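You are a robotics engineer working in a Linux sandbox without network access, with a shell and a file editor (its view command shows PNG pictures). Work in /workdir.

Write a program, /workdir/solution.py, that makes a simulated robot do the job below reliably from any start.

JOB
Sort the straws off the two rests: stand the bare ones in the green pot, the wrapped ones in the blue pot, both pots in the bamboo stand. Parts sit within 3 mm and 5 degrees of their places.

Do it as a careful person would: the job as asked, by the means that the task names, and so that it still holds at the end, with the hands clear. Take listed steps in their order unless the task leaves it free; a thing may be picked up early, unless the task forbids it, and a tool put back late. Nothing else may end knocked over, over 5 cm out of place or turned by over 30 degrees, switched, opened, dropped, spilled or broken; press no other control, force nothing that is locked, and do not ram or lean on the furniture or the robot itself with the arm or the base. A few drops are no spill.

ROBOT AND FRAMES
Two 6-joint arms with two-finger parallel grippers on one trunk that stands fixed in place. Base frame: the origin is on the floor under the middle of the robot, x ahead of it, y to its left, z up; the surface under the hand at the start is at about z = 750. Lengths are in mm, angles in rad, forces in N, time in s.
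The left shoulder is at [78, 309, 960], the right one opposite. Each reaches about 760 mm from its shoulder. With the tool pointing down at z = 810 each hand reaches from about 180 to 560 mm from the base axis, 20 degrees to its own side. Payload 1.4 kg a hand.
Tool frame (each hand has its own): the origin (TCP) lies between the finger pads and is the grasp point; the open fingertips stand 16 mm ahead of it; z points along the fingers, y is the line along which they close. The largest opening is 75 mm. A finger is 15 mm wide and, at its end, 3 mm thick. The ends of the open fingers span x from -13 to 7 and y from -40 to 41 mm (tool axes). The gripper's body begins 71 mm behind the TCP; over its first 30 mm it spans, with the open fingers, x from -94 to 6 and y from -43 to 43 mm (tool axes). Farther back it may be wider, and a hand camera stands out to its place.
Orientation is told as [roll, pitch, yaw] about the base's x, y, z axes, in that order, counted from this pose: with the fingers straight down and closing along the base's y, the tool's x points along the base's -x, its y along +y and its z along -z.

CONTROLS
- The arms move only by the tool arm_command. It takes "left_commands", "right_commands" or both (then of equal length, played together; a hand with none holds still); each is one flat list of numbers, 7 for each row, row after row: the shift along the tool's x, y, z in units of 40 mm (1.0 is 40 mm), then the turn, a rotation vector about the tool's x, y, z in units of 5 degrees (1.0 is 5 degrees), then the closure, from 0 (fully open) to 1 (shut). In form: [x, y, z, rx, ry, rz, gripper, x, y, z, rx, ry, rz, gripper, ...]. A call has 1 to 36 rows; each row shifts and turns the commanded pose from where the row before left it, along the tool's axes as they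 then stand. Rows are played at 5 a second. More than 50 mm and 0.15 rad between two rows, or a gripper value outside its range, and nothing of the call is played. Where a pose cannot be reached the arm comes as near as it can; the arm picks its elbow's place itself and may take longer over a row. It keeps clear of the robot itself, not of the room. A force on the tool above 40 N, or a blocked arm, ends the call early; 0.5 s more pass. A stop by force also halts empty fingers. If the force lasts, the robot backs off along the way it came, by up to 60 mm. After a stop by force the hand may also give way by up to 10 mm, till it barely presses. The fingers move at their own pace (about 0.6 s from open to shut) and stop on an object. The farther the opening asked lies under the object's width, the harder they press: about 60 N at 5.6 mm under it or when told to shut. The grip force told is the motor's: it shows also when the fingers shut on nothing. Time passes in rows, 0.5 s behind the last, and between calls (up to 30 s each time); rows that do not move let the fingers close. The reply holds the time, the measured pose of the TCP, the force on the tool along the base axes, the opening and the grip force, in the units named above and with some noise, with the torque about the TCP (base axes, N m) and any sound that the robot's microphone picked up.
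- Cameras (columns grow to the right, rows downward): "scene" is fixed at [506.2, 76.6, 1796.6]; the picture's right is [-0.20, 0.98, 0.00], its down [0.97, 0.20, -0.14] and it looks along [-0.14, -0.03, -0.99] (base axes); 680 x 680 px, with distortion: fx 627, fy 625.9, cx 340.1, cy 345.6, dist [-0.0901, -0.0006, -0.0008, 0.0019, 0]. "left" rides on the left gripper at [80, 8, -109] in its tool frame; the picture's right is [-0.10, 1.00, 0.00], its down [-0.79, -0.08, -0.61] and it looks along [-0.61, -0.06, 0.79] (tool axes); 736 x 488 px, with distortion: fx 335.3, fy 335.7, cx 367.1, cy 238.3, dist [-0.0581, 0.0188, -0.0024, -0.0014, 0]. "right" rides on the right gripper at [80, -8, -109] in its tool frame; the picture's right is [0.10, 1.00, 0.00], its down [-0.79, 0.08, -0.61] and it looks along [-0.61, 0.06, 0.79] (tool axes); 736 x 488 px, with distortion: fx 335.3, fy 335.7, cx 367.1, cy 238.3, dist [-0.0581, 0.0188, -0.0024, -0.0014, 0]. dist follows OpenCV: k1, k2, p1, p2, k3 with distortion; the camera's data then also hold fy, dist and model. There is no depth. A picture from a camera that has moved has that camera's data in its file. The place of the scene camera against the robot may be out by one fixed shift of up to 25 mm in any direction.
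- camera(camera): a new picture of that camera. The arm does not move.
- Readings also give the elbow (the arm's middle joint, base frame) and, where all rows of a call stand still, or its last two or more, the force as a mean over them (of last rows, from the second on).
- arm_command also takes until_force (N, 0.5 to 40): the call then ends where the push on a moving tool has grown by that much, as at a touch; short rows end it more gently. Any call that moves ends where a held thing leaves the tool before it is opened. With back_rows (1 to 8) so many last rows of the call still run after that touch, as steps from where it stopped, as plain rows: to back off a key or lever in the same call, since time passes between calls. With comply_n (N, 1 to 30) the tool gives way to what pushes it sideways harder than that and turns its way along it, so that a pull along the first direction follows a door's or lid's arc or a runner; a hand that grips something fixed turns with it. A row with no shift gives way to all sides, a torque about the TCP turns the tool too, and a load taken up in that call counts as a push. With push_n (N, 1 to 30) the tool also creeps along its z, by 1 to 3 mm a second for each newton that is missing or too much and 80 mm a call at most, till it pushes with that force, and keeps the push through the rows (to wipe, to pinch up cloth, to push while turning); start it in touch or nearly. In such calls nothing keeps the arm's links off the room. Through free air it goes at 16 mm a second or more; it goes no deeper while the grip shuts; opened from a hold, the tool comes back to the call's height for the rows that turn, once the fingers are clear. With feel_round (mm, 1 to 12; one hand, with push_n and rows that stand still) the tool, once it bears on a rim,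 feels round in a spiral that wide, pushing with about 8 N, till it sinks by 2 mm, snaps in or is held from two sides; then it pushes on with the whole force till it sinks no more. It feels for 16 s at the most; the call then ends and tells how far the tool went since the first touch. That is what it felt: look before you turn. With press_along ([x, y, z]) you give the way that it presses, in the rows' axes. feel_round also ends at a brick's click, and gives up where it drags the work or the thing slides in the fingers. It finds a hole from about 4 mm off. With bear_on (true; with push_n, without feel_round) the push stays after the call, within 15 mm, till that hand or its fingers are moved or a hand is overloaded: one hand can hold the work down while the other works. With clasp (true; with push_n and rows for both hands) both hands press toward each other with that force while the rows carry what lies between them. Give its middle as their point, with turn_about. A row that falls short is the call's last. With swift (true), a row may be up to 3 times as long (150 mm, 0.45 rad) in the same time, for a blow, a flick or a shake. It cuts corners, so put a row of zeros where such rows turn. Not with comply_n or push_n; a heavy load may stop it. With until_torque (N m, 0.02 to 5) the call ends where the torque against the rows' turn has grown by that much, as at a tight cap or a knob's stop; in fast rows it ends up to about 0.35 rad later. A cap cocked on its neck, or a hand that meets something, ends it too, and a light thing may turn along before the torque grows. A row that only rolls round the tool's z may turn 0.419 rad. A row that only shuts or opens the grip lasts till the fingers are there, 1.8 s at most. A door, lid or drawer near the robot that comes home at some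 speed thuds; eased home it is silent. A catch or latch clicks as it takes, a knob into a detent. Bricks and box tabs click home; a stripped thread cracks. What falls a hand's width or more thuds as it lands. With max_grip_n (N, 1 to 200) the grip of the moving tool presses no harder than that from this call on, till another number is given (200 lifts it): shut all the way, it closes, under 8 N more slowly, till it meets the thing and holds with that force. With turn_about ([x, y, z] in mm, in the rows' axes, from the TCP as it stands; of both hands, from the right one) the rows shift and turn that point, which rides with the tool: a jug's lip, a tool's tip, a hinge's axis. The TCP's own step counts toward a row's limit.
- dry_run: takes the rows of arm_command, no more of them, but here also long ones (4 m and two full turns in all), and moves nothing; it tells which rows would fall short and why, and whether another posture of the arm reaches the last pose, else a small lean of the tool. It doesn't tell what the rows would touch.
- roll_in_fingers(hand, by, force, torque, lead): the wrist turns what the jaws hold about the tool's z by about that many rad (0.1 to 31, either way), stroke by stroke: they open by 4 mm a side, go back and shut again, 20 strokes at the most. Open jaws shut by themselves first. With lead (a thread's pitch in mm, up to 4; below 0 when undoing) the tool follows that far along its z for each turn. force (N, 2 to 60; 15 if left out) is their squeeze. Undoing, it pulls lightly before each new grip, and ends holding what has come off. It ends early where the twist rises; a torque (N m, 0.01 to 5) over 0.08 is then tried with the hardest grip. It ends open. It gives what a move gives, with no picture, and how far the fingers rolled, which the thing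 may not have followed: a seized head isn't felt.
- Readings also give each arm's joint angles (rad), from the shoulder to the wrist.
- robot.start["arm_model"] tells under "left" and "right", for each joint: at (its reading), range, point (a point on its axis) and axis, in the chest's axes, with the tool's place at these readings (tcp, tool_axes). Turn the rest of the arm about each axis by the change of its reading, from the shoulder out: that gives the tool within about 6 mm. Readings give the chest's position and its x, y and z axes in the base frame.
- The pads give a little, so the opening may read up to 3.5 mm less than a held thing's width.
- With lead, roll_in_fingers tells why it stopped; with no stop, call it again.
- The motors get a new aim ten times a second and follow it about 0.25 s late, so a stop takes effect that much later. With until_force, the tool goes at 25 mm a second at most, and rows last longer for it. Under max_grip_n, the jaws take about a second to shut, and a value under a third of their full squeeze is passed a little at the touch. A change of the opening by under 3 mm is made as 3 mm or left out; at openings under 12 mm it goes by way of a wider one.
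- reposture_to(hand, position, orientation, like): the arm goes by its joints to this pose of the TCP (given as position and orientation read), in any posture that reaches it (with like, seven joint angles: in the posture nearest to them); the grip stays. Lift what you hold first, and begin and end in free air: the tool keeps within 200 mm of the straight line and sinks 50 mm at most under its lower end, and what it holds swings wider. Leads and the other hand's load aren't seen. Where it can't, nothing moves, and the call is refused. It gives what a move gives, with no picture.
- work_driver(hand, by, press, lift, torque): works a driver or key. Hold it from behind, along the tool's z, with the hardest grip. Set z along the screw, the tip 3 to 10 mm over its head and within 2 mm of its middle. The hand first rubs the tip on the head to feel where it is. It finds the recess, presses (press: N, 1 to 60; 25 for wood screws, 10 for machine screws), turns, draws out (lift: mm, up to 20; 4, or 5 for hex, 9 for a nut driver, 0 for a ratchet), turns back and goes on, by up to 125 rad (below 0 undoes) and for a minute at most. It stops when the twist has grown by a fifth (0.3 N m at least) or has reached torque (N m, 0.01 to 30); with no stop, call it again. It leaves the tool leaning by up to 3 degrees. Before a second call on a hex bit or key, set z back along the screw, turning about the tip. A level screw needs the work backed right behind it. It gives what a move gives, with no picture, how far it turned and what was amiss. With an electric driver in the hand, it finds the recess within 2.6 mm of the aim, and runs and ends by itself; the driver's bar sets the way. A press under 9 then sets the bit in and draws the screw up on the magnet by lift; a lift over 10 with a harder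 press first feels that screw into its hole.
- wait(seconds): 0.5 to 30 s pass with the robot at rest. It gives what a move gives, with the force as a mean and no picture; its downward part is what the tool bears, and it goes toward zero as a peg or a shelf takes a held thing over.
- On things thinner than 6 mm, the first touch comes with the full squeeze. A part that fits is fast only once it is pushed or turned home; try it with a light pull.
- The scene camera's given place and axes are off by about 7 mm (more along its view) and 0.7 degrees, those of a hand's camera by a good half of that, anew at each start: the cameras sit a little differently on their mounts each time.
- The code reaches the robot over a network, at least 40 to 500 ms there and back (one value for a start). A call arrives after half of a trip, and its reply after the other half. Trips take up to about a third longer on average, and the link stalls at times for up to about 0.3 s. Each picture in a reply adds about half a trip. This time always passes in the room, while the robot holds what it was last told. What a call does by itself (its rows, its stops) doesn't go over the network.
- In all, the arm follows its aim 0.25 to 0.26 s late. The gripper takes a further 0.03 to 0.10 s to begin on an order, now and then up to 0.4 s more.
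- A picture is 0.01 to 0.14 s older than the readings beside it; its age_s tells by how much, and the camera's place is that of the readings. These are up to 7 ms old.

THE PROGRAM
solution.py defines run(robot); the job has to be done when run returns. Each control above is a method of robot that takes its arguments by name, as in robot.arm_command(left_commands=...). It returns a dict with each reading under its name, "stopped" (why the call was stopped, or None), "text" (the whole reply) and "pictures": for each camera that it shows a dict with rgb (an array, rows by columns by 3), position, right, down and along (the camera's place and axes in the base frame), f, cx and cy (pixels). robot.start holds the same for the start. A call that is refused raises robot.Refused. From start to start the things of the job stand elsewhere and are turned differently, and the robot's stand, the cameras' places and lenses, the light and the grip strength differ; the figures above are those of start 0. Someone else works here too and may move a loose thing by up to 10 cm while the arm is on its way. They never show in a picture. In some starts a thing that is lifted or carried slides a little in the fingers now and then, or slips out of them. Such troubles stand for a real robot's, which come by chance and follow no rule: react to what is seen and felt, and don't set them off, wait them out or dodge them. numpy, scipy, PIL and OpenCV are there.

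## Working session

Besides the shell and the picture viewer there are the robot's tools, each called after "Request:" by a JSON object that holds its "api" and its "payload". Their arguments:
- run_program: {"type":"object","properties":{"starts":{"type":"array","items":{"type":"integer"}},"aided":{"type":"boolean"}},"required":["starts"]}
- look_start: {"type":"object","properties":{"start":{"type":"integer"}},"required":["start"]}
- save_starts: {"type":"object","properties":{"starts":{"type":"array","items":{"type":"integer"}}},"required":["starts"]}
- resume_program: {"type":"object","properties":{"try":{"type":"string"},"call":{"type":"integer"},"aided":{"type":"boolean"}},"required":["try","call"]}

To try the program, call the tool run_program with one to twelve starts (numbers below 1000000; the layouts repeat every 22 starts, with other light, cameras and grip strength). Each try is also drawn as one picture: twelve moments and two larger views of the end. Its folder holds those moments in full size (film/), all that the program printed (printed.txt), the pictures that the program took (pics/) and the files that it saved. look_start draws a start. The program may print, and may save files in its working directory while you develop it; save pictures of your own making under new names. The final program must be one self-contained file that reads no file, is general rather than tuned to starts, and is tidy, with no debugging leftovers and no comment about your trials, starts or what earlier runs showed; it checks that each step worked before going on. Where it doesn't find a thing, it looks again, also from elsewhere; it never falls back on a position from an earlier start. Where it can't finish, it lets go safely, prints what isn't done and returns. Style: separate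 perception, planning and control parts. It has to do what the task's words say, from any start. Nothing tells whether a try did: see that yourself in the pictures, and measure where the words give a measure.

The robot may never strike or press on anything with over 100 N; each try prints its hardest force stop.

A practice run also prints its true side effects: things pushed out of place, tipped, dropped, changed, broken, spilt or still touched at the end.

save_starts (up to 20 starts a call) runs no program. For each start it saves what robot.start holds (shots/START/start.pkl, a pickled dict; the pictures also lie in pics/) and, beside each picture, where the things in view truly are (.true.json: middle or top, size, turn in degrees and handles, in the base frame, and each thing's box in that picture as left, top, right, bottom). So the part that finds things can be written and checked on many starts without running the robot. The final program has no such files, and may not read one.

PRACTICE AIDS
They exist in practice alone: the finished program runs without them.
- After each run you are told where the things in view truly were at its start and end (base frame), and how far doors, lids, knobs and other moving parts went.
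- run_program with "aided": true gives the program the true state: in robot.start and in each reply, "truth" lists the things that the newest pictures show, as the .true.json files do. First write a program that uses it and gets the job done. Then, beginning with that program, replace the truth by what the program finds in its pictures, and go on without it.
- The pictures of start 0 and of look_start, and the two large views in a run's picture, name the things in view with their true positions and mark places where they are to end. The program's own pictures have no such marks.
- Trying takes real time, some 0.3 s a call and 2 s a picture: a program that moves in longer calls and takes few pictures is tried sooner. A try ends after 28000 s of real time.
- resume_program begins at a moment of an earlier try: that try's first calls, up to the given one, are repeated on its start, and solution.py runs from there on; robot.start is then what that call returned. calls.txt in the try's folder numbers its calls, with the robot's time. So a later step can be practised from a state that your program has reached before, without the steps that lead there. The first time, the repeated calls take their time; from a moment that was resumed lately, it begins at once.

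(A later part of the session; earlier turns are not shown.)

Request:
{"api": "run_program", "payload": {"starts": [55,50,57,61,64,49,51,54]}}

```text
start 55: the program ran to its end; ended at 650 s after 293 calls; force stops 0; side effects: sort wrapped is still touched; picture: runs/010_start55/film.png
truly, at the start (base frame, mm): green paper pot middle [721.0, -92.0, 824.0], turned -155.0 degrees; bare straw middle [522.0, 238.0, 771.0], turned -91.0 degrees; bare straw middle [517.0, 331.0, 771.0], turned -91.0 degrees; bare straw middle [559.0, -223.0, 771.0], turned -88.0 degrees; bare straw middle [562.0, -316.0, 771.0], turned -88.0 degrees; bare straw middle [510.0, 176.0, 771.0], turned -91.0 degrees; bare straw middle [570.0, -254.0, 771.0], turned -88.0 degrees; bare straw middle [508.0, 269.0, 771.0], turned -91.0 degrees; blue paper pot middle [625.0, 57.0, 824.0], turned 56.0 degrees; sleeved straw middle [522.0, 300.0, 772.0], turned -91.0 degrees; sleeved straw middle [578.0, -346.0, 772.0], turned -88.0 degrees; sleeved straw middle [514.0, 207.0, 772.0], turned -91.0 degrees; sleeved straw middle [572.0, -192.0, 772.0], turned -88.0 degrees; sleeved straw middle [571.0, -285.0, 772.0], turned -88.0 degrees; straw rest middle [516.0, 254.0, 761.0], turned -91.0 degrees
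truly, at the end (base frame, mm): green paper pot middle [687.0, -62.0, 824.0], turned -151.0 degrees; bare straw middle [702.0, -81.0, 852.0], turned -123.0 degrees; bare straw middle [706.0, -73.0, 852.0], turned -120.0 degrees; bare straw middle [694.0, -46.0, 851.0], turned -72.0 degrees; bare straw middle [700.0, -42.0, 851.0], turned -54.0 degrees; bare straw middle [682.0, -79.0, 849.0], turned -123.0 degrees; bare straw middle [695.0, -75.0, 848.0], turned -69.0 degrees; bare straw middle [712.0, -63.0, 853.0], turned -117.0 degrees; blue paper pot middle [625.0, 57.0, 824.0], turned 56.0 degrees; sleeved straw middle [600.0, 66.0, 862.0], turned -117.0 degrees; sleeved straw middle [579.0, -347.0, 772.0], turned -88.0 degrees; sleeved straw middle [611.0, 68.0, 857.0], turned -110.0 degrees; sleeved straw middle [572.0, -192.0, 772.0], turned -88.0 degrees; sleeved straw middle [207.0, -502.0, 1028.0], turned -123.0 degrees
Trouble: there is no place for the wrapped straw
Trouble: there is no place for the wrapped straw
Trouble: there is no place for the wrapped straw
Trouble: there is no place for the wrapped straw
Trouble: there is no place for the wrapped straw
Trouble: there is no place for the wrapped straw
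Trouble: there is no place for the wrapped straw
Trouble: there is no place for the wrapped straw
Trouble: there is no place for the wrapped straw
Trouble: there is no place for the wrapped straw
Trouble: there is no place for the wrapped straw
Trouble: there is no place for the wrapped straw
Trouble: there is no place for the wrapped straw
Not done: a wrapped straw is not in its pot; a wrapped straw is not in its pot; a wrapped straw is not in its pot; the green pot is not in the stand; the blue pot is not in the stand.

start 50: the program ran to its end; ended at 921 s after 397 calls; force stops 0; side effects: none; picture: runs/010_start50/film.png
truly, at the start (base frame, mm): green paper pot middle [631.0, -262.0, 824.0], turned 39.0 degrees; bare straw middle [483.0, 135.0, 771.0], turned -92.0 degrees; bare straw middle [480.0, 228.0, 771.0], turned -92.0 degrees; bare straw middle [487.0, -415.0, 771.0], turned -71.0 degrees; bare straw middle [517.0, -503.0, 771.0], turned -71.0 degrees; bare straw middle [470.0, 73.0, 771.0], turned -92.0 degrees; bare straw middle [507.0, -441.0, 771.0], turned -71.0 degrees; bare straw middle [470.0, 167.0, 771.0], turned -92.0 degrees; blue paper pot middle [734.0, -100.0, 824.0], turned 34.0 degrees; sleeved straw middle [484.0, 197.0, 772.0], turned -92.0 degrees; sleeved straw middle [541.0, -527.0, 772.0], turned -71.0 degrees; sleeved straw middle [474.0, 104.0, 772.0], turned -92.0 degrees; sleeved straw middle [491.0, -380.0, 772.0], turned -71.0 degrees; sleeved straw middle [517.0, -470.0, 772.0], turned -71.0 degrees; straw rest middle [477.0, 151.0, 761.0], turned -92.0 degrees; straw rest middle [509.0, -456.0, 761.0], turned -71.0 degrees
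truly, at the end (base frame, mm): green paper pot middle [496.0, -192.0, 832.0], turned 5.0 degrees; bare straw middle [518.0, -197.0, 859.0], turned -165.0 degrees; bare straw middle [520.0, -189.0, 860.0], turned -169.0 degrees; bare straw middle [511.0, -189.0, 859.0], turned -125.0 degrees; bare straw middle [506.0, -201.0, 860.0], turned -178.0 degrees; bare straw middle [512.0, -205.0, 858.0], turned -170.0 degrees; bare straw middle [511.0, -196.0, 860.0], turned -125.0 degrees; bare straw middle [506.0, -177.0, 857.0], turned 177.0 degrees; blue paper pot middle [494.0, -68.0, 832.0], turned 22.0 degrees; sleeved straw middle [516.0, -66.0, 867.0], turned -124.0 degrees; sleeved straw middle [465.0, -74.0, 872.0], turned -82.0 degrees; sleeved straw middle [518.0, -74.0, 870.0], turned -139.0 degrees; sleeved straw middle [515.0, -52.0, 870.0], turned -96.0 degrees; sleeved straw middle [513.0, -81.0, 867.0], turned -107.0 degrees; straw rest middle [509.0, -456.0, 761.0], turned -71.0 degrees
Done.

start 57: the program ran to its end; ended at 878 s after 418 calls; force stops 0; side effects: none; picture: runs/010_start57/film.png
truly, at the start (base frame, mm): green paper pot middle [704.0, -136.0, 824.0], turned -8.0 degrees; bare straw middle [529.0, 234.0, 771.0], turned -90.0 degrees; bare straw middle [523.0, 327.0, 771.0], turned -90.0 degrees; bare straw middle [543.0, -290.0, 771.0], turned -100.0 degrees; bare straw middle [528.0, -382.0, 771.0], turned -100.0 degrees; bare straw middle [518.0, 172.0, 771.0], turned -90.0 degrees; bare straw middle [548.0, -322.0, 771.0], turned -100.0 degrees; bare straw middle [515.0, 265.0, 771.0], turned -90.0 degrees; blue paper pot middle [692.0, 9.0, 824.0], turned 85.0 degrees; sleeved straw middle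 [528.0, 296.0, 772.0], turned -90.0 degrees; sleeved straw middle [537.0, -415.0, 772.0], turned -100.0 degrees; sleeved straw middle [521.0, 203.0, 772.0], turned -90.0 degrees; sleeved straw middle [563.0, -262.0, 772.0], turned -100.0 degrees; sleeved straw middle [543.0, -353.0, 772.0], turned -100.0 degrees; straw rest middle [523.0, 250.0, 761.0], turned -90.0 degrees; straw rest middle [543.0, -337.0, 761.0], turned -100.0 degrees
truly, at the end (base frame, mm): green paper pot middle [496.0, -91.0, 832.0], turned -8.0 degrees; bare straw middle [517.0, -85.0, 858.0], turned -139.0 degrees; bare straw middle [469.0, -83.0, 861.0], turned -133.0 degrees; bare straw middle [509.0, -87.0, 856.0], turned -92.0 degrees; bare straw middle [495.0, -71.0, 859.0], turned -80.0 degrees; bare straw middle [518.0, -95.0, 859.0], turned -129.0 degrees; bare straw middle [505.0, -76.0, 857.0], turned -92.0 degrees; bare straw middle [512.0, -107.0, 859.0], turned -138.0 degrees; blue paper pot middle [495.0, 32.0, 832.0], turned 103.0 degrees; sleeved straw middle [471.0, 21.0, 870.0], turned -104.0 degrees; sleeved straw middle [487.0, 42.0, 867.0], turned -69.0 degrees; sleeved straw middle [471.0, 29.0, 869.0], turned -79.0 degrees; sleeved straw middle [496.0, 48.0, 869.0], turned -43.0 degrees; sleeved straw middle [489.0, 52.0, 867.0], turned -72.0 degrees
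Done.

start 61: the program ran to its end; ended at 986 s after 424 calls; force stops 0; side effects: none; picture: runs/010_start61/film.png
truly, at the start (base frame, mm): green paper pot middle [606.0, -198.0, 824.0], turned 68.0 degrees; bare straw middle [529.0, 94.0, 771.0], turned -89.0 degrees; bare straw middle [521.0, 187.0, 771.0], turned -89.0 degrees; bare straw middle [453.0, -393.0, 771.0], turned -69.0 degrees; bare straw middle [486.0, -479.0, 771.0], turned -69.0 degrees; bare straw middle [520.0, 32.0, 772.0], turned -89.0 degrees; bare straw middle [473.0, -418.0, 771.0], turned -69.0 degrees; bare straw middle [514.0, 125.0, 771.0], turned -89.0 degrees; blue paper pot middle [642.0, -85.0, 824.0], turned 3.0 degrees; sleeved straw middle [527.0, 156.0, 772.0], turned -89.0 degrees; sleeved straw middle [511.0, -503.0, 772.0], turned -69.0 degrees; sleeved straw middle [522.0, 63.0, 772.0], turned -89.0 degrees; sleeved straw middle [455.0, -358.0, 772.0], turned -69.0 degrees; sleeved straw middle [484.0, -447.0, 772.0], turned -69.0 degrees; straw rest middle [476.0, -433.0, 761.0], turned -69.0 degrees; bamboo stand middle [445.0, -130.0, 765.0], turned -90.0 degrees
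truly, at the end (base frame, mm): green paper pot middle [446.0, -192.0, 832.0], turned 45.0 degrees; bare straw middle [457.0, -174.0, 858.0], turned -157.0 degrees; bare straw middle [437.0, -210.0, 859.0], turned -159.0 degrees; bare straw middle [467.0, -204.0, 860.0], turned -91.0 degrees; bare straw middle [461.0, -198.0, 857.0], turned -110.0 degrees; bare straw middle [466.0, -191.0, 861.0], turned -162.0 degrees; bare straw middle [465.0, -180.0, 859.0], turned -131.0 degrees; bare straw middle [429.0, -189.0, 857.0], turned -148.0 degrees; blue paper pot middle [444.0, -69.0, 832.0], turned -17.0 degrees; sleeved straw middle [430.0, -84.0, 866.0], turned -146.0 degrees; sleeved straw middle [445.0, -90.0, 867.0], turned -90.0 degrees; sleeved straw middle [463.0, -77.0, 867.0], turned -142.0 degrees; sleeved straw middle [470.0, -71.0, 869.0], turned -80.0 degrees; sleeved straw middle [460.0, -84.0, 867.0], turned -86.0 degrees; straw rest middle [455.0, -466.0, 761.0], turned -61.0 degrees
Trouble: the left arm is held back
Trouble: the rest is not where it was
Done.

start 64: the program ran to its end; ended at 681 s after 319 calls; force stops 0; side effects: none; picture: runs/010_start64/film.png
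truly, at the start (base frame, mm): green paper pot middle [623.0, -221.0, 824.0], turned -164.0 degrees; bare straw middle [494.0, 133.0, 771.0], turned -85.0 degrees; bare straw middle [481.0, 225.0, 771.0], turned -85.0 degrees; bare straw middle [453.0, -403.0, 771.0], turned -99.0 degrees; bare straw middle [438.0, -494.0, 771.0], turned -99.0 degrees; bare straw middle [489.0, 70.0, 771.0], turned -85.0 degrees; bare straw middle [458.0, -435.0, 771.0], turned -99.0 degrees; bare straw middle [478.0, 163.0, 771.0], turned -85.0 degrees; blue paper pot middle [616.0, -109.0, 824.0], turned 1.0 degrees; sleeved straw middle [489.0, 195.0, 772.0], turned -85.0 degrees; sleeved straw middle [448.0, -527.0, 772.0], turned -99.0 degrees; sleeved straw middle [489.0, 101.0, 772.0], turned -85.0 degrees; sleeved straw middle [472.0, -374.0, 772.0], turned -99.0 degrees; sleeved straw middle [453.0, -465.0, 772.0], turned -99.0 degrees; straw rest middle [487.0, 148.0, 761.0], turned -85.0 degrees; straw rest middle [453.0, -450.0, 761.0], turned -99.0 degrees
truly, at the end (base frame, mm): green paper pot middle [445.0, -193.0, 832.0], turned -154.0 degrees; bare straw middle [430.0, -183.0, 857.0], turned -101.0 degrees; bare straw middle [425.0, -176.0, 861.0], turned -118.0 degrees; bare straw middle [468.0, -182.0, 861.0], turned -60.0 degrees; bare straw middle [427.0, -192.0, 860.0], turned -57.0 degrees; bare straw middle [428.0, -200.0, 857.0], turned -110.0 degrees; bare straw middle [461.0, -194.0, 857.0], turned -56.0 degrees; bare straw middle [420.0, -195.0, 861.0], turned -114.0 degrees; blue paper pot middle [444.0, -69.0, 832.0], turned 12.0 degrees; sleeved straw middle [461.0, -83.0, 868.0], turned -113.0 degrees; sleeved straw middle [453.0, -87.0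, 866.0], turned -60.0 degrees; sleeved straw middle [454.0, -77.0, 867.0], turned -122.0 degrees; sleeved straw middle [467.0, -59.0, 870.0], turned -59.0 degrees; sleeved straw middle [469.0, -68.0, 869.0], turned -42.0 degrees; straw rest middle [453.0, -450.0, 761.0], turned -99.0 degrees
Done.

start 49: the program ran to its end; ended at 857 s after 335 calls; force stops 0; side effects: none; picture: runs/010_start49/film.png
truly, at the start (base frame, mm): green paper pot middle [648.0, -75.0, 824.0], turned 127.0 degrees; bare straw middle [545.0, 234.0, 771.0], turned -93.0 degrees; bare straw middle [544.0, 327.0, 771.0], turned -93.0 degrees; bare straw middle [495.0, -295.0, 771.0], turned -96.0 degrees; bare straw middle [485.0, -388.0, 771.0], turned -96.0 degrees; bare straw middle [531.0, 172.0, 771.0], turned -93.0 degrees; bare straw middle [501.0, -327.0, 771.0], turned -96.0 degrees; bare straw middle [532.0, 265.0, 771.0], turned -93.0 degrees; blue paper pot middle [712.0, 56.0, 824.0], turned -99.0 degrees; sleeved straw middle [547.0, 296.0, 772.0], turned -93.0 degrees; sleeved straw middle [497.0, -420.0, 772.0], turned -96.0 degrees; sleeved straw middle [536.0, 203.0, 772.0], turned -93.0 degrees; sleeved straw middle [513.0, -266.0, 772.0], turned -96.0 degrees; sleeved straw middle [499.0, -358.0, 772.0], turned -96.0 degrees; straw rest middle [540.0, 249.0, 761.0], turned -93.0 degrees; straw rest middle [497.0, -342.0, 761.0], turned -96.0 degrees
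truly, at the end (base frame, mm): green paper pot middle [495.0, -92.0, 832.0], turned 97.0 degrees; bare straw middle [507.0, -106.0, 857.0], turned -143.0 degrees; bare straw middle [512.0, -88.0, 858.0], turned -142.0 degrees; bare straw middle [503.0, -74.0, 857.0], turned -108.0 degrees; bare straw middle [511.0, -75.0, 859.0], turned -111.0 degrees; bare straw middle [509.0, -95.0, 859.0], turned -144.0 degrees; bare straw middle [517.0, -95.0, 860.0], turned -106.0 degrees; bare straw middle [514.0, -81.0, 859.0], turned -130.0 degrees; blue paper pot middle [496.0, 32.0, 832.0], turned -110.0 degrees; sleeved straw middle [515.0, 32.0, 866.0], turned -128.0 degrees; sleeved straw middle [485.0, 52.0, 867.0], turned -87.0 degrees; sleeved straw middle [516.0, 19.0, 869.0], turned -121.0 degrees; sleeved straw middle [486.0, 44.0, 868.0], turned -63.0 degrees; sleeved straw middle [500.0, 54.0, 867.0], turned -75.0 degrees; straw rest middle [497.0, -342.0, 761.0], turned -96.0 degrees
Trouble: the green pot is out of reach
Done.

start 51: the program ran to its end; ended at 757 s after 361 calls; force stops 0; side effects: none; picture: runs/010_start51/film.png
truly, at the start (base frame, mm): green paper pot middle [541.0, -33.0, 824.0], turned 179.0 degrees; bare straw middle [423.0, 230.0, 771.0], turned -92.0 degrees; bare straw middle [419.0, 323.0, 771.0], turned -92.0 degrees; bare straw middle [461.0, -229.0, 771.0], turned -87.0 degrees; bare straw middle [466.0, -322.0, 771.0], turned -87.0 degrees; bare straw middle [411.0, 168.0, 771.0], turned -92.0 degrees; bare straw middle [472.0, -259.0, 771.0], turned -87.0 degrees; bare straw middle [410.0, 261.0, 771.0], turned -92.0 degrees; blue paper pot middle [553.0, 81.0, 824.0], turned 164.0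 degrees; sleeved straw middle [424.0, 292.0, 772.0], turned -92.0 degrees; sleeved straw middle [482.0, -352.0, 772.0], turned -87.0 degrees; sleeved straw middle [415.0, 199.0, 772.0], turned -92.0 degrees; sleeved straw middle [474.0, -197.0, 772.0], turned -87.0 degrees; sleeved straw middle [474.0, -290.0, 772.0], turned -87.0 degrees; bamboo stand middle [395.0, -30.0, 765.0], turned -90.0 degrees; straw rest middle [470.0, -275.0, 761.0], turned -87.0 degrees
truly, at the end (base frame, mm): green paper pot middle [395.0, -91.0, 832.0], turned 170.0 degrees; bare straw middle [400.0, -110.0, 857.0], turned -133.0 degrees; bare straw middle [414.0, -94.0, 857.0], turned -139.0 degrees; bare straw middle [408.0, -75.0, 858.0], turned -69.0 degrees; bare straw middle [411.0, -101.0, 861.0], turned -69.0 degrees; bare straw middle [402.0, -103.0, 859.0], turned -150.0 degrees; bare straw middle [408.0, -108.0, 859.0], turned -72.0 degrees; bare straw middle [398.0, -117.0, 861.0], turned -134.0 degrees; blue paper pot middle [397.0, 32.0, 832.0], turned 134.0 degrees; sleeved straw middle [410.0, 9.0, 870.0], turned -148.0 degrees; sleeved straw middle [408.0, 51.0, 867.0], turned -82.0 degrees; sleeved straw middle [415.0, 20.0, 868.0], turned -134.0 degrees; sleeved straw middle [417.0, 43.0, 868.0], turned -85.0 degrees; sleeved straw middle [420.0, 30.0, 869.0], turned -94.0 degrees; straw rest middle [417.0, 245.0, 761.0], turned -92.0 degrees; straw rest middle [470.0, -275.0, 761.0], turned -87.0 degrees
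Done.

start 54: the program ran to its end; ended at 899 s after 447 calls; force stops 0; side effects: none; picture: runs/010_start54/film.png
truly, at the start (base frame, mm): green paper pot middle [630.0, -97.0, 824.0], turned -33.0 degrees; bare straw middle [541.0, 179.0, 771.0], turned -90.0 degrees; bare straw middle [535.0, 272.0, 771.0], turned -90.0 degrees; bare straw middle [557.0, -276.0, 771.0], turned -94.0 degrees; bare straw middle [551.0, -369.0, 771.0], turned -94.0 degrees; bare straw middle [531.0, 117.0, 771.0], turned -90.0 degrees; bare straw middle [565.0, -308.0, 771.0], turned -94.0 degrees; bare straw middle [527.0, 210.0, 771.0], turned -90.0 degrees; blue paper pot middle [726.0, 36.0, 824.0], turned -158.0 degrees; sleeved straw middle [541.0, 241.0, 772.0], turned -90.0 degrees; sleeved straw middle [564.0, -401.0, 772.0], turned -94.0 degrees; sleeved straw middle [534.0, 148.0, 772.0], turned -90.0 degrees; sleeved straw middle [574.0, -246.0, 772.0], turned -94.0 degrees; sleeved straw middle [564.0, -339.0, 772.0], turned -94.0 degrees; straw rest middle [535.0, 195.0, 761.0], turned -90.0 degrees
truly, at the end (base frame, mm): green paper pot middle [496.0, -143.0, 832.0], turned -32.0 degrees; bare straw middle [481.0, -125.0, 859.0], turned -116.0 degrees; bare straw middle [478.0, -162.0, 860.0], turned -89.0 degrees; bare straw middle [509.0, -131.0, 857.0], turned -98.0 degrees; bare straw middle [510.0, -138.0, 857.0], turned -69.0 degrees; bare straw middle [520.0, -150.0, 861.0], turned -127.0 degrees; bare straw middle [518.0, -138.0, 860.0], turned -73.0 degrees; bare straw middle [488.0, -158.0, 856.0], turned -177.0 degrees; blue paper pot middle [494.0, -18.0, 832.0], turned -174.0 degrees; sleeved straw middle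 [482.0, 9.0, 871.0], turned -126.0 degrees; sleeved straw middle [504.0, -38.0, 867.0], turned -92.0 degrees; sleeved straw middle [469.0, -21.0, 870.0], turned -126.0 degrees; sleeved straw middle [468.0, -6.0, 872.0], turned -109.0 degrees; sleeved straw middle [476.0, -28.0, 867.0], turned -153.0 degrees
Done.
```

```bash
cd /workdir; ls; ls dev dev/src; cat dev/s.sh dev/sum.sh; wc -l dev/src/*.py
```

```text
dev
pics
runs
shots
solution.py
start0
view
dev:
ba.py
base.py
build.py
chk.py
e.py
e1.py
e10.py
e11.py
e12.py
e13.py
e14.py
e2.py
e3.py
e4.py
e5.py
e6.py
e7.py
e8.py
e9.py
ed.py
em.py
em2.py
ff.py
fz.py
geo.py
harness.py
kin0.py
lib.py
lv.py
mont.py
res1.pkl
res2.pkl
s.sh
src
src_v1
src_v2
sum.sh
t1.py
t10.py
t10b.py
t11.py
t12.py
t13.py
t14.py
t15.py
t16.py
t17.py
t18.py
t2.py
t3.py
t4.py
t5.py
t6.py
t7.py
t8.py
t9.py
trk.py
v.py
x1.py
z.py

dev/src:
1_geometry.py
2_models.py
3_perception.py
4_planning.py
5_control.py
6_task.py
#!/bin/bash
# s.sh run from to : log lines between two call numbers
awk -v a=$2 -v b=$3 '{for(i=1;i<=3;i++) if($i ~ /^[0-9]+$/){n=$i;break}} n>=a && n<=b' /workdir/runs/$1/dev.txt | sed 's/array//g' | cut -c1-${4:-190}
#!/bin/bash
# brief of runs matching a prefix
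for d in /workdir/runs/$1*; do echo "== $(basename $d): $(tail -1 $d/printed.txt | cut -c1-150) | $(tail -1 $d/dev.txt)"; echo -n "   "; grep '^SORT\|^POT' $d/dev.txt | awk '/^SORT/{printf "%s%s%s%s ",substr($3,1,1),substr($4,1,1),$7,($8=="relay"?"R":"")} /^POT/{printf "P%s%s ",substr($3,1,1),substr($5,1,1)}'; echo; grep 'TROUBLE\|#\|stray\|placed\|Error' $d/dev.txt | cut -c1-130 | head -${2:-14} | tr '\n' ';' | sed 's/  */ /g'; echo; done
   188 dev/src/1_geometry.py
   286 dev/src/2_models.py
   572 dev/src/3_perception.py
   467 dev/src/4_planning.py
   107 dev/src/5_control.py
   535 dev/src/6_task.py
  2155 total
```

```bash
cd /workdir; dev/sum.sh 010
```

```text
== 010_start49: Done. | cpu 86 calls 335
   rb38 rb44 rb44 lb56 lb56 lb50 lb56 lb50R lw62 lw68 rw50 rw50 rw50 Pgr Pbl 
TROUBLE 97 the green pot is out of reach; placed [0. 0.4 0.3]; placed [1. 0.1 0.2];
== 010_start50: Done. | cpu 85 calls 397
   Pbr Pgr lb44 lb50 lb50 lb56 rb38 rb44 rb44R rb44 rw44 rw62 lw50 lw62 rw44R rw44 Pgr Pbl 
 placed [ 0.1 -0.6 1.8]; placed [0.6 0.3 0.7]; placed [1.7 0.3 0.4]; placed [-0.8 -0.6 0.3];
== 010_start51: Done. | cpu 87 calls 361
   lb38 lb38 lb38 rb38 rb38 rb38 lb44R lb44 lw38 rw44 rw44 rw44 lw44R lw44 Pgr Pgr Pbl 
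 placed [ 1.5 -2. 0.3]; placed [0.4 1.4 0.3]; placed [ 2. -0.6 0.3];
== 010_start54: Done. | cpu 103 calls 447
   Pbl lb56 lb56 lb56 lb56R lb56 rb62R rb62 rb62R rb62 rb62R rb62 lw56 lw62R lw62 rw62R rw62 rw62R rw62 rw62R rw62 Pgr Pbl 
 placed [0.5 0.7 0.4]; placed [ 0.3 -0.2 0. ]; placed [-0.7 -0.9 0.2];
== 010_start55: Not done: a wrapped straw is not in its pot; a wrapped straw is not in its pot; a wrapped straw is not in its pot; the green pot is not in the stand;  | cpu 128 calls 293
   Pgr lb50 lb50 lb50 lb56 rb62R rb62 rb68R rb62 rb68R rb62 lw62 lw62 rw62R rw62 
 placed [-0.3 -0.9 0.3];TROUBLE 281 there is no place for the wrapped straw;TROUBLE 284 there is no place for the wrapped straw;TROUBLE 285 there is no place for the wrapped straw;TROUBLE 285 there is no place for the wrapped straw;TROUBLE 286 there is no place for the wrapped straw;TROUBLE 286 there is no place for the wrapped straw;TROUBLE 287 there is no place for the wrapped straw;TROUBLE 289 there is no place for the wrapped straw;TROUBLE 289 there is no place for the wrapped straw;TROUBLE 290 there is no place for the wrapped straw;TROUBLE 290 there is no place for the wrapped straw;TROUBLE 291 there is no place for the wrapped straw;TROUBLE 293 there is no place for the wrapped straw;
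== 010_start57: Done. | cpu 114 calls 418
   Pgr lb56 lb56 lb50 lb56 rb56R rb56 rb56R rb56 rb56R rb56 lw62 lw62 rw62R rw62 rw62R rw62 rw62R rw62 Pgr Pbl 
 placed [-1.4 0.8 0.1]; placed [1.3 1. 0.2]; placed [ 0.3 -0.8 0.3];
== 010_start61: Done. | cpu 106 calls 424
   rb38 rb38 rb44 lb56 lb56 lb56 lb56 lb50R lb50 rw50 rw44 rw68 lw68 lw56R lw56 Pgr Pgr Pbl 
TROUBLE 121 the left arm is held back;TROUBLE 334 the green pot does not go down into its place;TROUBLE 351 the rest is not where it was; placed [0.8 0.4 0.1]; placed [-0.7 -1.6 0.3];
== 010_start64: Done. | cpu 65 calls 319
   Pgr lb38 lb44 lb50 lb56 rb38 rb38 rb38 rw44 rw50 rw62 lw50 lw62 Pgr Pbl 
 placed [-0.5 -0.4 0.3]; placed [-0.2 -0.8 0.2]; placed [-0.8 -1.2 0.1];
```

```bash
cd /workdir/dev/src; cat 1_geometry.py 2_models.py
```

```text
"""Sort straws into two pots and stand the pots in the bamboo stand.

The parts of the file, in order: geometry, models of the things, perception,
planning, control and the task. Lengths are in mm and angles in rad.
"""
import collections
import contextlib
import functools
import itertools

import cv2
import numpy as np
from scipy.ndimage import gaussian_filter1d, map_coordinates, maximum_filter1d
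from scipy.spatial import ConvexHull
from scipy.spatial.transform import Rotation

# ============================================================================
# Geometry: poses, convex shapes and the arms' kinematics
# ============================================================================

TABLE = 750.0
DEG = np.pi / 180
UP = np.array([0.0, 0.0, 1.0])
HANDS = ("left", "right")
SIDE = {"left": 1, "right": -1}
TOOL_DOWN = np.diag([-1.0, 1.0, -1.0, 1.0])
FULL_OPENING = 75.0
JOINT_LOW = np.array([-2.583, -1.536, 0.52, -1.536, 0.035, -2.059])  # the elbow stays a little bent
JOINT_HIGH = np.array([3.019, 2.059, 3.054, 1.536, 3.107, 2.059])


def unit(vector):
    return vector / (np.linalg.norm(vector, axis=-1, keepdims=True) + 1e-12)


def shift(x=0.0, y=0.0, z=0.0):
    pose = np.eye(4)
    pose[:3, 3] = x, y, z
    return pose


def turn(axis, angle):
    i, j = {"x": (1, 2), "y": (2, 0), "z": (0, 1)}[axis]
    pose = np.eye(4)
    pose[i, i] = pose[j, j] = np.cos(angle)
    pose[j, i] = np.sin(angle)
    pose[i, j] = -pose[j, i]
    return pose


def inverse(pose):
    result = np.eye(4)
    result[:3, :3] = pose[:3, :3].T
    result[:3, 3] = -pose[:3, :3].T @ pose[:3, 3]
    return result


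def apply(pose, points):
    return np.asarray(points, float) @ pose[:3, :3].T + pose[:3, 3]


def from_twist(twist):
    """The pose given by a rotation vector and a shift."""
    pose = shift(*twist[3:])
    pose[:3, :3] = Rotation.from_rotvec(twist[:3]).as_matrix()
    return pose


def to_twist(pose):
    return np.r_[Rotation.from_matrix(pose[:3, :3]).as_rotvec(), pose[:3, 3]]


def from_axes(axes, origin):
    pose = shift(*origin)
    pose[:3, :3] = Rotation.from_matrix(np.transpose(axes)).as_matrix()
    return pose


def between(first, second, share):
    return first @ from_twist(to_twist(inverse(first) @ second) * share)


def tool_pose(point, heading, pitch):
    """Fingers down at pitch 0, level along the heading at a quarter turn."""
    return shift(*point) @ turn("z", heading) @ turn("y", -pitch) @ TOOL_DOWN


def bearing(vector):
    return np.arctan2(vector[1], vector[0])


def box(xs, ys, zs):
    return np.array(list(itertools.product(xs, ys, zs)), float)


def ring(radius, height, angles):
    return np.stack([radius * np.cos(angles), radius * np.sin(angles), np.full(len(angles), height)], 1)


def rings(*levels):
    """Corners of a round shape about z, from (radius, height) pairs."""
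    return np.vstack([ring(radius, height, np.arange(16) * np.pi / 8) for radius, height in levels])


class Convex:
    """A convex solid, kept as its corners and its bounding planes."""

    def __init__(self, corners):
        self.corners = np.asarray(corners, float)
        self.planes = np.unique(ConvexHull(self.corners).equations.round(5), axis=0)

    def heights(self, points):
        return points @ self.planes[:, :3].T + self.planes[:, 3]

    def distance(self, points):
        """Never more than the true distance; negative inside."""
        return self.heights(points).max(-1)

    def blocks(self, points, eye, margin):
        """Which lines of sight from the eye to the points cross the solid, grown by the margin."""
        start = self.heights(eye) - margin
        slope = self.heights(points) - margin - start
        crossing = -start / np.where(abs(slope) < 1e-9, 1e-9, slope)
        enter = np.where(slope < 0, crossing, 0).max(-1)
        leave = np.where(slope >= 0, crossing, 1).min(-1)
        return np.maximum(enter, 0) < np.minimum(leave, 1)


# What the readings miss, with its spread: joint offsets, place and tilt of the arm's base,
# sag of three joints, link lengths, and a remainder at the tool that changes with the posture.
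OFFSET, BASE, SAG, LINK, REMAINDER = slice(0, 6), slice(6, 11), slice(11, 14), slice(14, 17), slice(17, 23)
ERROR_SPREAD = np.r_[np.array([0.5, 1.5, 3.5, 2.0, 1.2, 2.5]) * DEG, 12, 5, 5, 0.3 * DEG, 0.7 * DEG,
                     np.array([0.7, 0.7, 0.5]) * DEG, 1.5, 1.5, 1.5, np.full(3, 0.15 * DEG), np.full(3, 0.6)]
NO_ERROR = np.zeros(len(ERROR_SPREAD))


def arm_base(side):
    return np.array([60.0, 300.0 * side, 960.0])


def arm_frames(side, joints, error=NO_ERROR):
    """Frames of the shoulder, the elbow, the wrist and the tool."""
    levers = np.sin(np.cumsum(joints[1:4]))
    q = joints + error[OFFSET]
    q[1:4] += error[SAG] * levers
    base, link = error[BASE], error[LINK]
    shoulder = (shift(*(arm_base(side) + base[:3])) @ turn("x", base[3]) @ turn("y", base[4])
                @ turn("z", -side * q[0]) @ shift(20) @ turn("y", q[1]))
    elbow = shoulder @ shift(z=264 + link[0]) @ turn("y", q[2] - np.pi / 2)
    wrist = elbow @ shift(245 + link[1], 0, 60) @ turn("y", q[3] - np.pi / 2)
    tool = (wrist @ shift(z=-74) @ turn("x", side * (q[4] - np.pi / 2)) @ turn("z", side * q[5])
            @ shift(-44, 0, link[2] - 166.3) @ TOOL_DOWN)
    if error[REMAINDER].any():
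        tool = tool @ from_twist(error[REMAINDER])
    return shoulder, elbow, wrist, tool


def ideal_joints(side, pose):
    """Joint angles of an arm without errors for a tool pose, or None beyond its reach."""
    centre = apply(pose, [-44, 0, -166.3]) - arm_base(side)
    azimuth = bearing(centre)
    wrist = turn("z", -azimuth) @ pose @ TOOL_DOWN
    pitch = np.arctan2(wrist[0, 2], wrist[2, 2])
    out = np.hypot(centre[0], centre[1]) - 20 + 74 * np.sin(pitch)
    rise = centre[2] + 74 * np.cos(pitch)
    upper, fore, span = 264.0, np.hypot(245, 60), np.hypot(out, rise)
    if not 50 < span < upper + fore:
        return None
    shoulder = np.arctan2(out, rise) - np.arccos((upper ** 2 + span ** 2 - fore ** 2) / (2 * upper * span))
    elbow = np.arccos((span ** 2 - upper ** 2 - fore ** 2) / (2 * upper * fore)) + np.arctan2(60, 245)
    return np.array([-side * azimuth, shoulder, elbow, pitch + np.pi - shoulder - elbow,
                     np.pi / 2 - side * np.arcsin(np.clip(wrist[1, 2], -1, 1)),
                     side * np.arctan2(wrist[1, 0], wrist[1, 1])])


def solve_joints(side, pose, error, margin=0.06):
    """Joint readings at which the tool truly has the pose, or None outside the joints' range."""
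    aim = shift(*-error[BASE][:3]) @ pose
    for _ in range(3):
        joints = ideal_joints(side, aim)
        if joints is None:
            return None
        joints = joints - error[OFFSET]
        aim = pose @ inverse(arm_frames(side, joints, error)[3]) @ aim
    inside = (joints > JOINT_LOW + margin).all() and (joints < JOINT_HIGH - margin).all()
    return joints if inside else None


# ============================================================================
# Models of the things: their solids, and the edges that they show in a picture
# ============================================================================

GREY, WHITE, GREEN, BLUE = range(4)  # picture channels in which edges are sought


def edge_rows(points, tangents, brighter, channel):
    """One row for each edge point: place, direction, way to the brighter side, channel."""
    columns = [np.broadcast_to(column, points.shape) for column in (points, tangents, brighter)]
    return np.hstack(columns + [np.full((len(points), 1), channel)])


def line_edge(start, end, count, brighter, channel=GREY):
    start, end = np.array(start, float), np.array(end, float)
    points = start + (np.arange(count)[:, None] + 0.5) / count * (end - start)
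    return edge_rows(points, unit(end - start), np.array(brighter, float), channel)


def arc_edge(centre, radius, angles, outward, upward, channel=GREY):
    out = ring(1.0, 0.0, angles)
    return edge_rows(centre + radius * out, np.cross(UP, out), outward * out + upward * UP, channel)


class Body:
    """Something rigid whose pose in its parent's frame is estimated."""

    size = 6
    parts = ()
    slack = 0.1  # how much thicker or thinner than its model it may look
    SURE = 0.85  # the share of its edges that the scene camera finds as long as it has not moved
    NEAR_MISSES = ()  # shifts along its x at which many of its edges would seem to fit as well

    def __init__(self, name, state, parent=None):
        self.name, self.state, self.parent = name, state, parent

    @property
    def pose(self):
        return self.state if self.parent is None else self.parent.pose @ self.state

    @property
    def place(self):
        return self.pose[:3, 3]

    @property
    def axis(self):
        return self.pose[:3, 2]

    def lineage(self):
        return [self] + ([] if self.parent is None else self.parent.lineage())

    def moved(self, state, step):
        pose = shift(*(state[:3, 3] + step[3:]))
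        pose[:3, :3] = Rotation.from_rotvec(step[:3]).as_matrix() @ state[:3, :3]
        return pose

    def motion(self):
        """The body's turn and shift, along the world's axes, for a unit step of each of its unknowns."""
        return np.eye(6) if self.parent is None else np.kron(np.eye(2), self.parent.pose[:3, :3])

    def edges(self, eye):
        return np.zeros((0, 10))

    def distance(self, points):
        local = apply(inverse(self.pose), points)
        return np.min([part.distance(local) for part in self.parts], axis=0)


class Stand(Body):
    """The bamboo block; x runs along it."""

    HALF_LENGTH, HALF_WIDTH, HEIGHT = 124.9, 51.8, 30.0
    HOLE_OFFSET, HOLE_RADIUS, HOLE_FLOOR = 62.4, 32.4, 8.0
    PATTERN_HEIGHT, PATTERN_TURNS = HEIGHT, np.arange(0, 180, 4) * DEG
    parts = (Convex(box((-HALF_LENGTH, HALF_LENGTH), (-HALF_WIDTH, HALF_WIDTH), (0, HEIGHT))),)

    def holes(self):
        """Middles of the two holes' floors, from right to left."""
        holes = apply(self.pose, [[way * self.HOLE_OFFSET, 0, self.HOLE_FLOOR] for way in (-1, 1)])
        return holes[np.argsort(holes[:, 1])]

    def edges(self, eye):
        x, y, z = self.HALF_LENGTH, self.HALF_WIDTH, self.HEIGHT
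        rows = []
        for way in (-1, 1):
            rows += [line_edge([5 - x, way * y, z], [x - 5, way * y, z], 24, [0, -way, 0]),
                     line_edge([way * x, 5 - y, z], [way * x, y - 5, z], 12, [-way, 0, 0]),
                     arc_edge([way * self.HOLE_OFFSET, 0, z], self.HOLE_RADIUS, np.arange(24) * np.pi / 12, 1, 0)]
        return np.vstack(rows)

    @classmethod
    def pattern(cls, x, y):
        """Brightness from above, and where it counts."""
        outside = np.maximum(abs(x) - cls.HALF_LENGTH, abs(y) - cls.HALF_WIDTH)
        hole = np.hypot(abs(x) - cls.HOLE_OFFSET, y) < cls.HOLE_RADIUS
        return (outside < 0) * (1 - 0.45 * hole), outside < 14


class Rest(Body):
    """A plate with two notched ribs; the straws lie along its y."""

    HALF_X, HALF_Y, PLATE = 94.9, 84.9, 5.7
    RIB_OFFSET, RIB_HALF, RIB_TOP = 65.0, 3.9, 22.0
    NOTCHES, STRAW_HEIGHT = 31.0 * (np.arange(6) - 2.5), 21.8
    PATTERN_HEIGHT, PATTERN_TURNS = 10.0, np.arange(0, 180, 4) * DEG
    NEAR_MISSES = (16, -16, 31, -31, 8, -8, 23, -23)
    parts = (Convex(box((-HALF_X, HALF_X), (-HALF_Y, HALF_Y), (0, PLATE))),
             Convex(box((-HALF_X, HALF_X), (RIB_OFFSET - RIB_HALF, RIB_OFFSET + RIB_HALF), (0, RIB_TOP))),
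             Convex(box((-HALF_X, HALF_X), (-RIB_OFFSET - RIB_HALF, RIB_HALF - RIB_OFFSET), (0, RIB_TOP))))

    def notch_pose(self, notch, drawn=0.0):
        """The pose in the rest of a straw that lies in that notch, shifted along itself."""
        return shift(notch, drawn, self.STRAW_HEIGHT) @ turn("x", np.pi / 2)

    def edges(self, eye):
        x, y, z = self.HALF_X, self.HALF_Y, self.PLATE
        rows = []
        for way in (-1, 1):
            if way * eye[0] < x:
                rows.append(line_edge([way * x, -50, z], [way * x, 50, z], 10, [-way, 0, 0]))
            if way * eye[1] < y + 0.3 * eye[2]:
                rows.append(line_edge([8 - x, way * y, z], [x - 8, way * y, z], 22, [0, -way, 0]))
            for tooth, flank in itertools.product(self.NOTCHES[1:] - 15.5, (-1, 1)):
                rib = way * self.RIB_OFFSET + flank * self.RIB_HALF
                rows.append(line_edge([tooth - 7, rib, self.RIB_TOP], [tooth + 7, rib, self.RIB_TOP], 2, [0, -flank, 0]))
        points = np.vstack(rows)
        shaded = self.parts[1].blocks(points[:, :3], eye, 1.5) | self.parts[2].blocks(points[:, :3], eye, 1.5)
        return points[~shaded | (points[:, 2] > z)]

    @classmethod
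    def pattern(cls, x, y):
        outside = np.maximum(abs(x) - cls.HALF_X, abs(y) - cls.HALF_Y)
        notch = abs(x[..., None] - cls.NOTCHES).min(-1) < 8
        rib = abs(abs(y) - cls.RIB_OFFSET) < cls.RIB_HALF
        return (outside < 0) * (1 + 0.4 * rib), (outside < 14) & ~notch


class Pot(Body):
    """A tapered paper pot; its origin is the middle of its foot."""

    FOOT_RADIUS, TOP_RADIUS, RIM_RADIUS, HEIGHT, FLOOR = 28.06, 40.2, 41.2, 148.4, 4.0
    BAND, SURE = (9.4, 135.7), 0.6
    PATTERN_HEIGHT, PATTERN_TURNS = HEIGHT, (0.0,)
    parts = (Convex(rings((FOOT_RADIUS, 0), (RIM_RADIUS, HEIGHT))),)

    def __init__(self, name, state, parent=None):
        super().__init__(name, state, parent)
        self.colour, self.straws = None, []
        self.tried, self.sets = False, 0
        self.squeeze = 1.0  # how far a grip flattens it along its y

    @property
    def slack(self):
        return 0.3 if self.parent is None else 1.5

    @classmethod
    def radius(cls, height):
        return cls.FOOT_RADIUS + (cls.TOP_RADIUS - cls.FOOT_RADIUS) * height / cls.HEIGHT

    def edges(self, eye):
        scale = np.array([1, self.squeeze, 1])
        eye = eye / scale
        facing, ratio = bearing(eye), self.radius(eye[2]) / np.hypot(eye[0], eye[1])
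        rows = [np.zeros((0, 10))]
        if self.colour is not None and ratio < 0.7:
            half = np.arccos(ratio)
            for out in ring(1.0, 0.0, facing + np.array([-half, half])):
                low, high = (out * self.radius(z) + z * UP for z in (15, 128))
                rows.append(line_edge(low, high, 14, -out, self.colour))
            angles = facing + np.linspace(-0.7, 0.7, 10) * half
            for height, upward in zip(self.BAND, (1, -1)):
                if abs(eye[2] - height) < 2 * np.hypot(eye[0], eye[1]):
                    rows.append(arc_edge(height * UP, self.radius(height), angles, 0, upward, self.colour))
        if eye[2] > self.HEIGHT + 30:
            angles = facing + np.pi + np.linspace(-1, 1, 32) * (1.3 if eye[2] < 600 else 3.04)
            rows.append(arc_edge(self.HEIGHT * UP, self.RIM_RADIUS, angles, -1, 0, WHITE))
        return np.vstack(rows) * np.r_[scale, np.ones(7)]

    @classmethod
    def pattern(cls, x, y):
        outside = np.hypot(x, y) - cls.RIM_RADIUS
        return (outside < 0) * (1 + 0.5 * (outside > -5)), (outside < 12) & (outside > -18)


class Sheaf(Body):
    """The room that straws standing in a pot may take up above its rim."""

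    def __init__(self, pot, *newcomers):
        super().__init__("sheaf", pot.pose)
        self.top = pot.FLOOR + max(2 * straw.half for straw in [*pot.straws, *newcomers])
        radius = pot.RIM_RADIUS + 0.36 * (self.top - pot.HEIGHT)
        self.parts = (Convex(rings((pot.RIM_RADIUS, pot.HEIGHT), (radius, self.top - 12), (radius - 8, self.top))),)


class Straw(Body):
    """A bare (black) or wrapped (white) straw along its own z."""

    def __init__(self, wrapped, state, parent=None):
        super().__init__("wrapped straw" if wrapped else "bare straw", state, parent)
        self.wrapped, self.tries = wrapped, 0
        # It is brighter or darker than its ground, and can be told from it at some least contrast.
        self.sign, self.channel, self.contrast = (1, WHITE, 25) if wrapped else (-1, GREY, 8)
        self.radius, self.half, self.slack = (3.9, 110.0, 0.6) if wrapped else (3.4, 100.0, 0.3)
        self.parts = (Convex(rings((self.radius, -self.half), (self.radius, self.half))),)

    def ends(self):
        return apply(self.pose, [-self.half * UP, self.half * UP])

    def beside(self, points, lengths=1.0):
        """Which points lie on the straw or in its shadow, if it were that many times as long."""
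        local = apply(inverse(self.pose), points)
        return (np.hypot(local[..., 0], local[..., 1]) < 15) & (abs(local[..., 2]) < lengths * self.half)

    def edges(self, eye):
        across = unit(np.cross(UP, eye))
        reach = 56 if isinstance(self.parent, Rest) and not self.wrapped else self.half - 14
        count = int(reach / np.clip(np.linalg.norm(eye) / 80, 3, 5))
        return np.vstack([line_edge(out * self.radius - reach * UP, out * self.radius + reach * UP,
                                    count, -self.sign * out, self.channel) for out in (across, -across)])


class Fingers(Body):
    """The outline of the fully open fingers, from which a hand camera's mount is measured."""

    # Stretches of one finger's outline (x, y beyond its pad, z), points on each, way to the background.
    OUTLINE = (((5.4, -0.2, 14.7), (5.8, 2.7, 15.4), 2, (0, 0, 1)),
               ((5.8, 2.7, 15.4), (5.9, 7.6, -12.0), 8, (0, 1, 0)),
               ((5.9, 7.6, -12.0), (6.0, 22.1, -46.9), 12, (0, 1, 0)),
               ((1.0, 0.1, 15.2), (-5.4, 0.1, 14.8), 2, (0, -1, 0)),
               ((-5.4, 0.1, 14.8), (-19.4, 0.2, -0.7), 8, (0, -1, 0)),
               ((-19.4, 0.2, -0.7), (-49.2, 2.4, -32.6), 8, (0, -1, 0)))

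    def edges(self, eye):
        pad = np.array([0, FULL_OPENING / 2, 0])
        return np.vstack([line_edge((pad + start) * mirror, (pad + end) * mirror, count, mirror * way)
                          for start, end, count, way in self.OUTLINE
                          for mirror in np.array([[1, 1, 1], [1, -1, 1]])])


class Hand(Body):
    """A gripper on its arm; the unknowns are the errors of the arm's readings."""

    size = len(ERROR_SPREAD)
    # One finger in two convex pieces (x, y beyond its pad, z).
    FINGER = (np.vstack([box((6.5, -8), (0, 3), (16,)), box((6.5, -31), (0, 8), (-12,))]),
              np.vstack([box((6.5, -31), (0, 8), (-12,)), box((6.5, -52), (0, 17), (-33,)),
                         box((6.5, -92), (0, 26), (-54, -66))]))
    BODY = Convex(box((8, -96), (-52, 52), (-55, -82)))
    MOTORS = Convex(box((-12, -76), (-32, 32), (-82, -200)))
    LENS = Convex(apply(shift(80, 0, -109) @ turn("y", -37.6 * DEG), box((-12, 12), (-21, 21), (-22, 1))))
    STALK = Convex(box((-12, 80), (-12, 12), (-124, -112)))
    UPPER_ARM = Convex(box((-40, 40), (-45, 45), (-30, 300)))
    FOREARM = Convex(box((-35, 285), (-45, 45), (-35, 100)))
    WRIST = Convex(box((-45, 45), (-45, 45), (-110, 35)))
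    WRIST_MOTOR = Convex(box((30, 92), (-31, 31), (-105, -43)))

    def __init__(self, name):
        super().__init__(name, NO_ERROR)
        self.side, self.joints, self.opening = SIDE[name], None, FULL_OPENING

    @property
    def pose(self):
        return arm_frames(self.side, self.joints, self.state)[3]

    @property
    def parts(self):
        return self.fingers(self.opening) + [self.BODY, self.MOTORS, self.LENS, self.STALK]

    @classmethod
    def fingers(cls, opening):
        return [Convex((piece + [0, opening / 2, 0]) * [1, way, 1]) for piece in cls.FINGER for way in (1, -1)]

    def links(self, joints):
        """The arm's links, each as a pose and a solid."""
        shoulder, elbow, wrist, _ = arm_frames(self.side, joints, self.state)
        return [(shoulder, self.UPPER_ARM), (elbow, self.FOREARM), (wrist, self.WRIST), (wrist, self.WRIST_MOTOR)]

    def moved(self, state, step):
        return state + step

    def motion(self):
        pose, steps = self.pose, np.diag(ERROR_SPREAD * 1e-3)
        twists = [to_twist(inverse(pose) @ arm_frames(self.side, self.joints, self.state + step)[3]) for step in steps]
        return np.kron(np.eye(2), pose[:3, :3]) @ np.transpose(twists) / np.diag(steps)
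```

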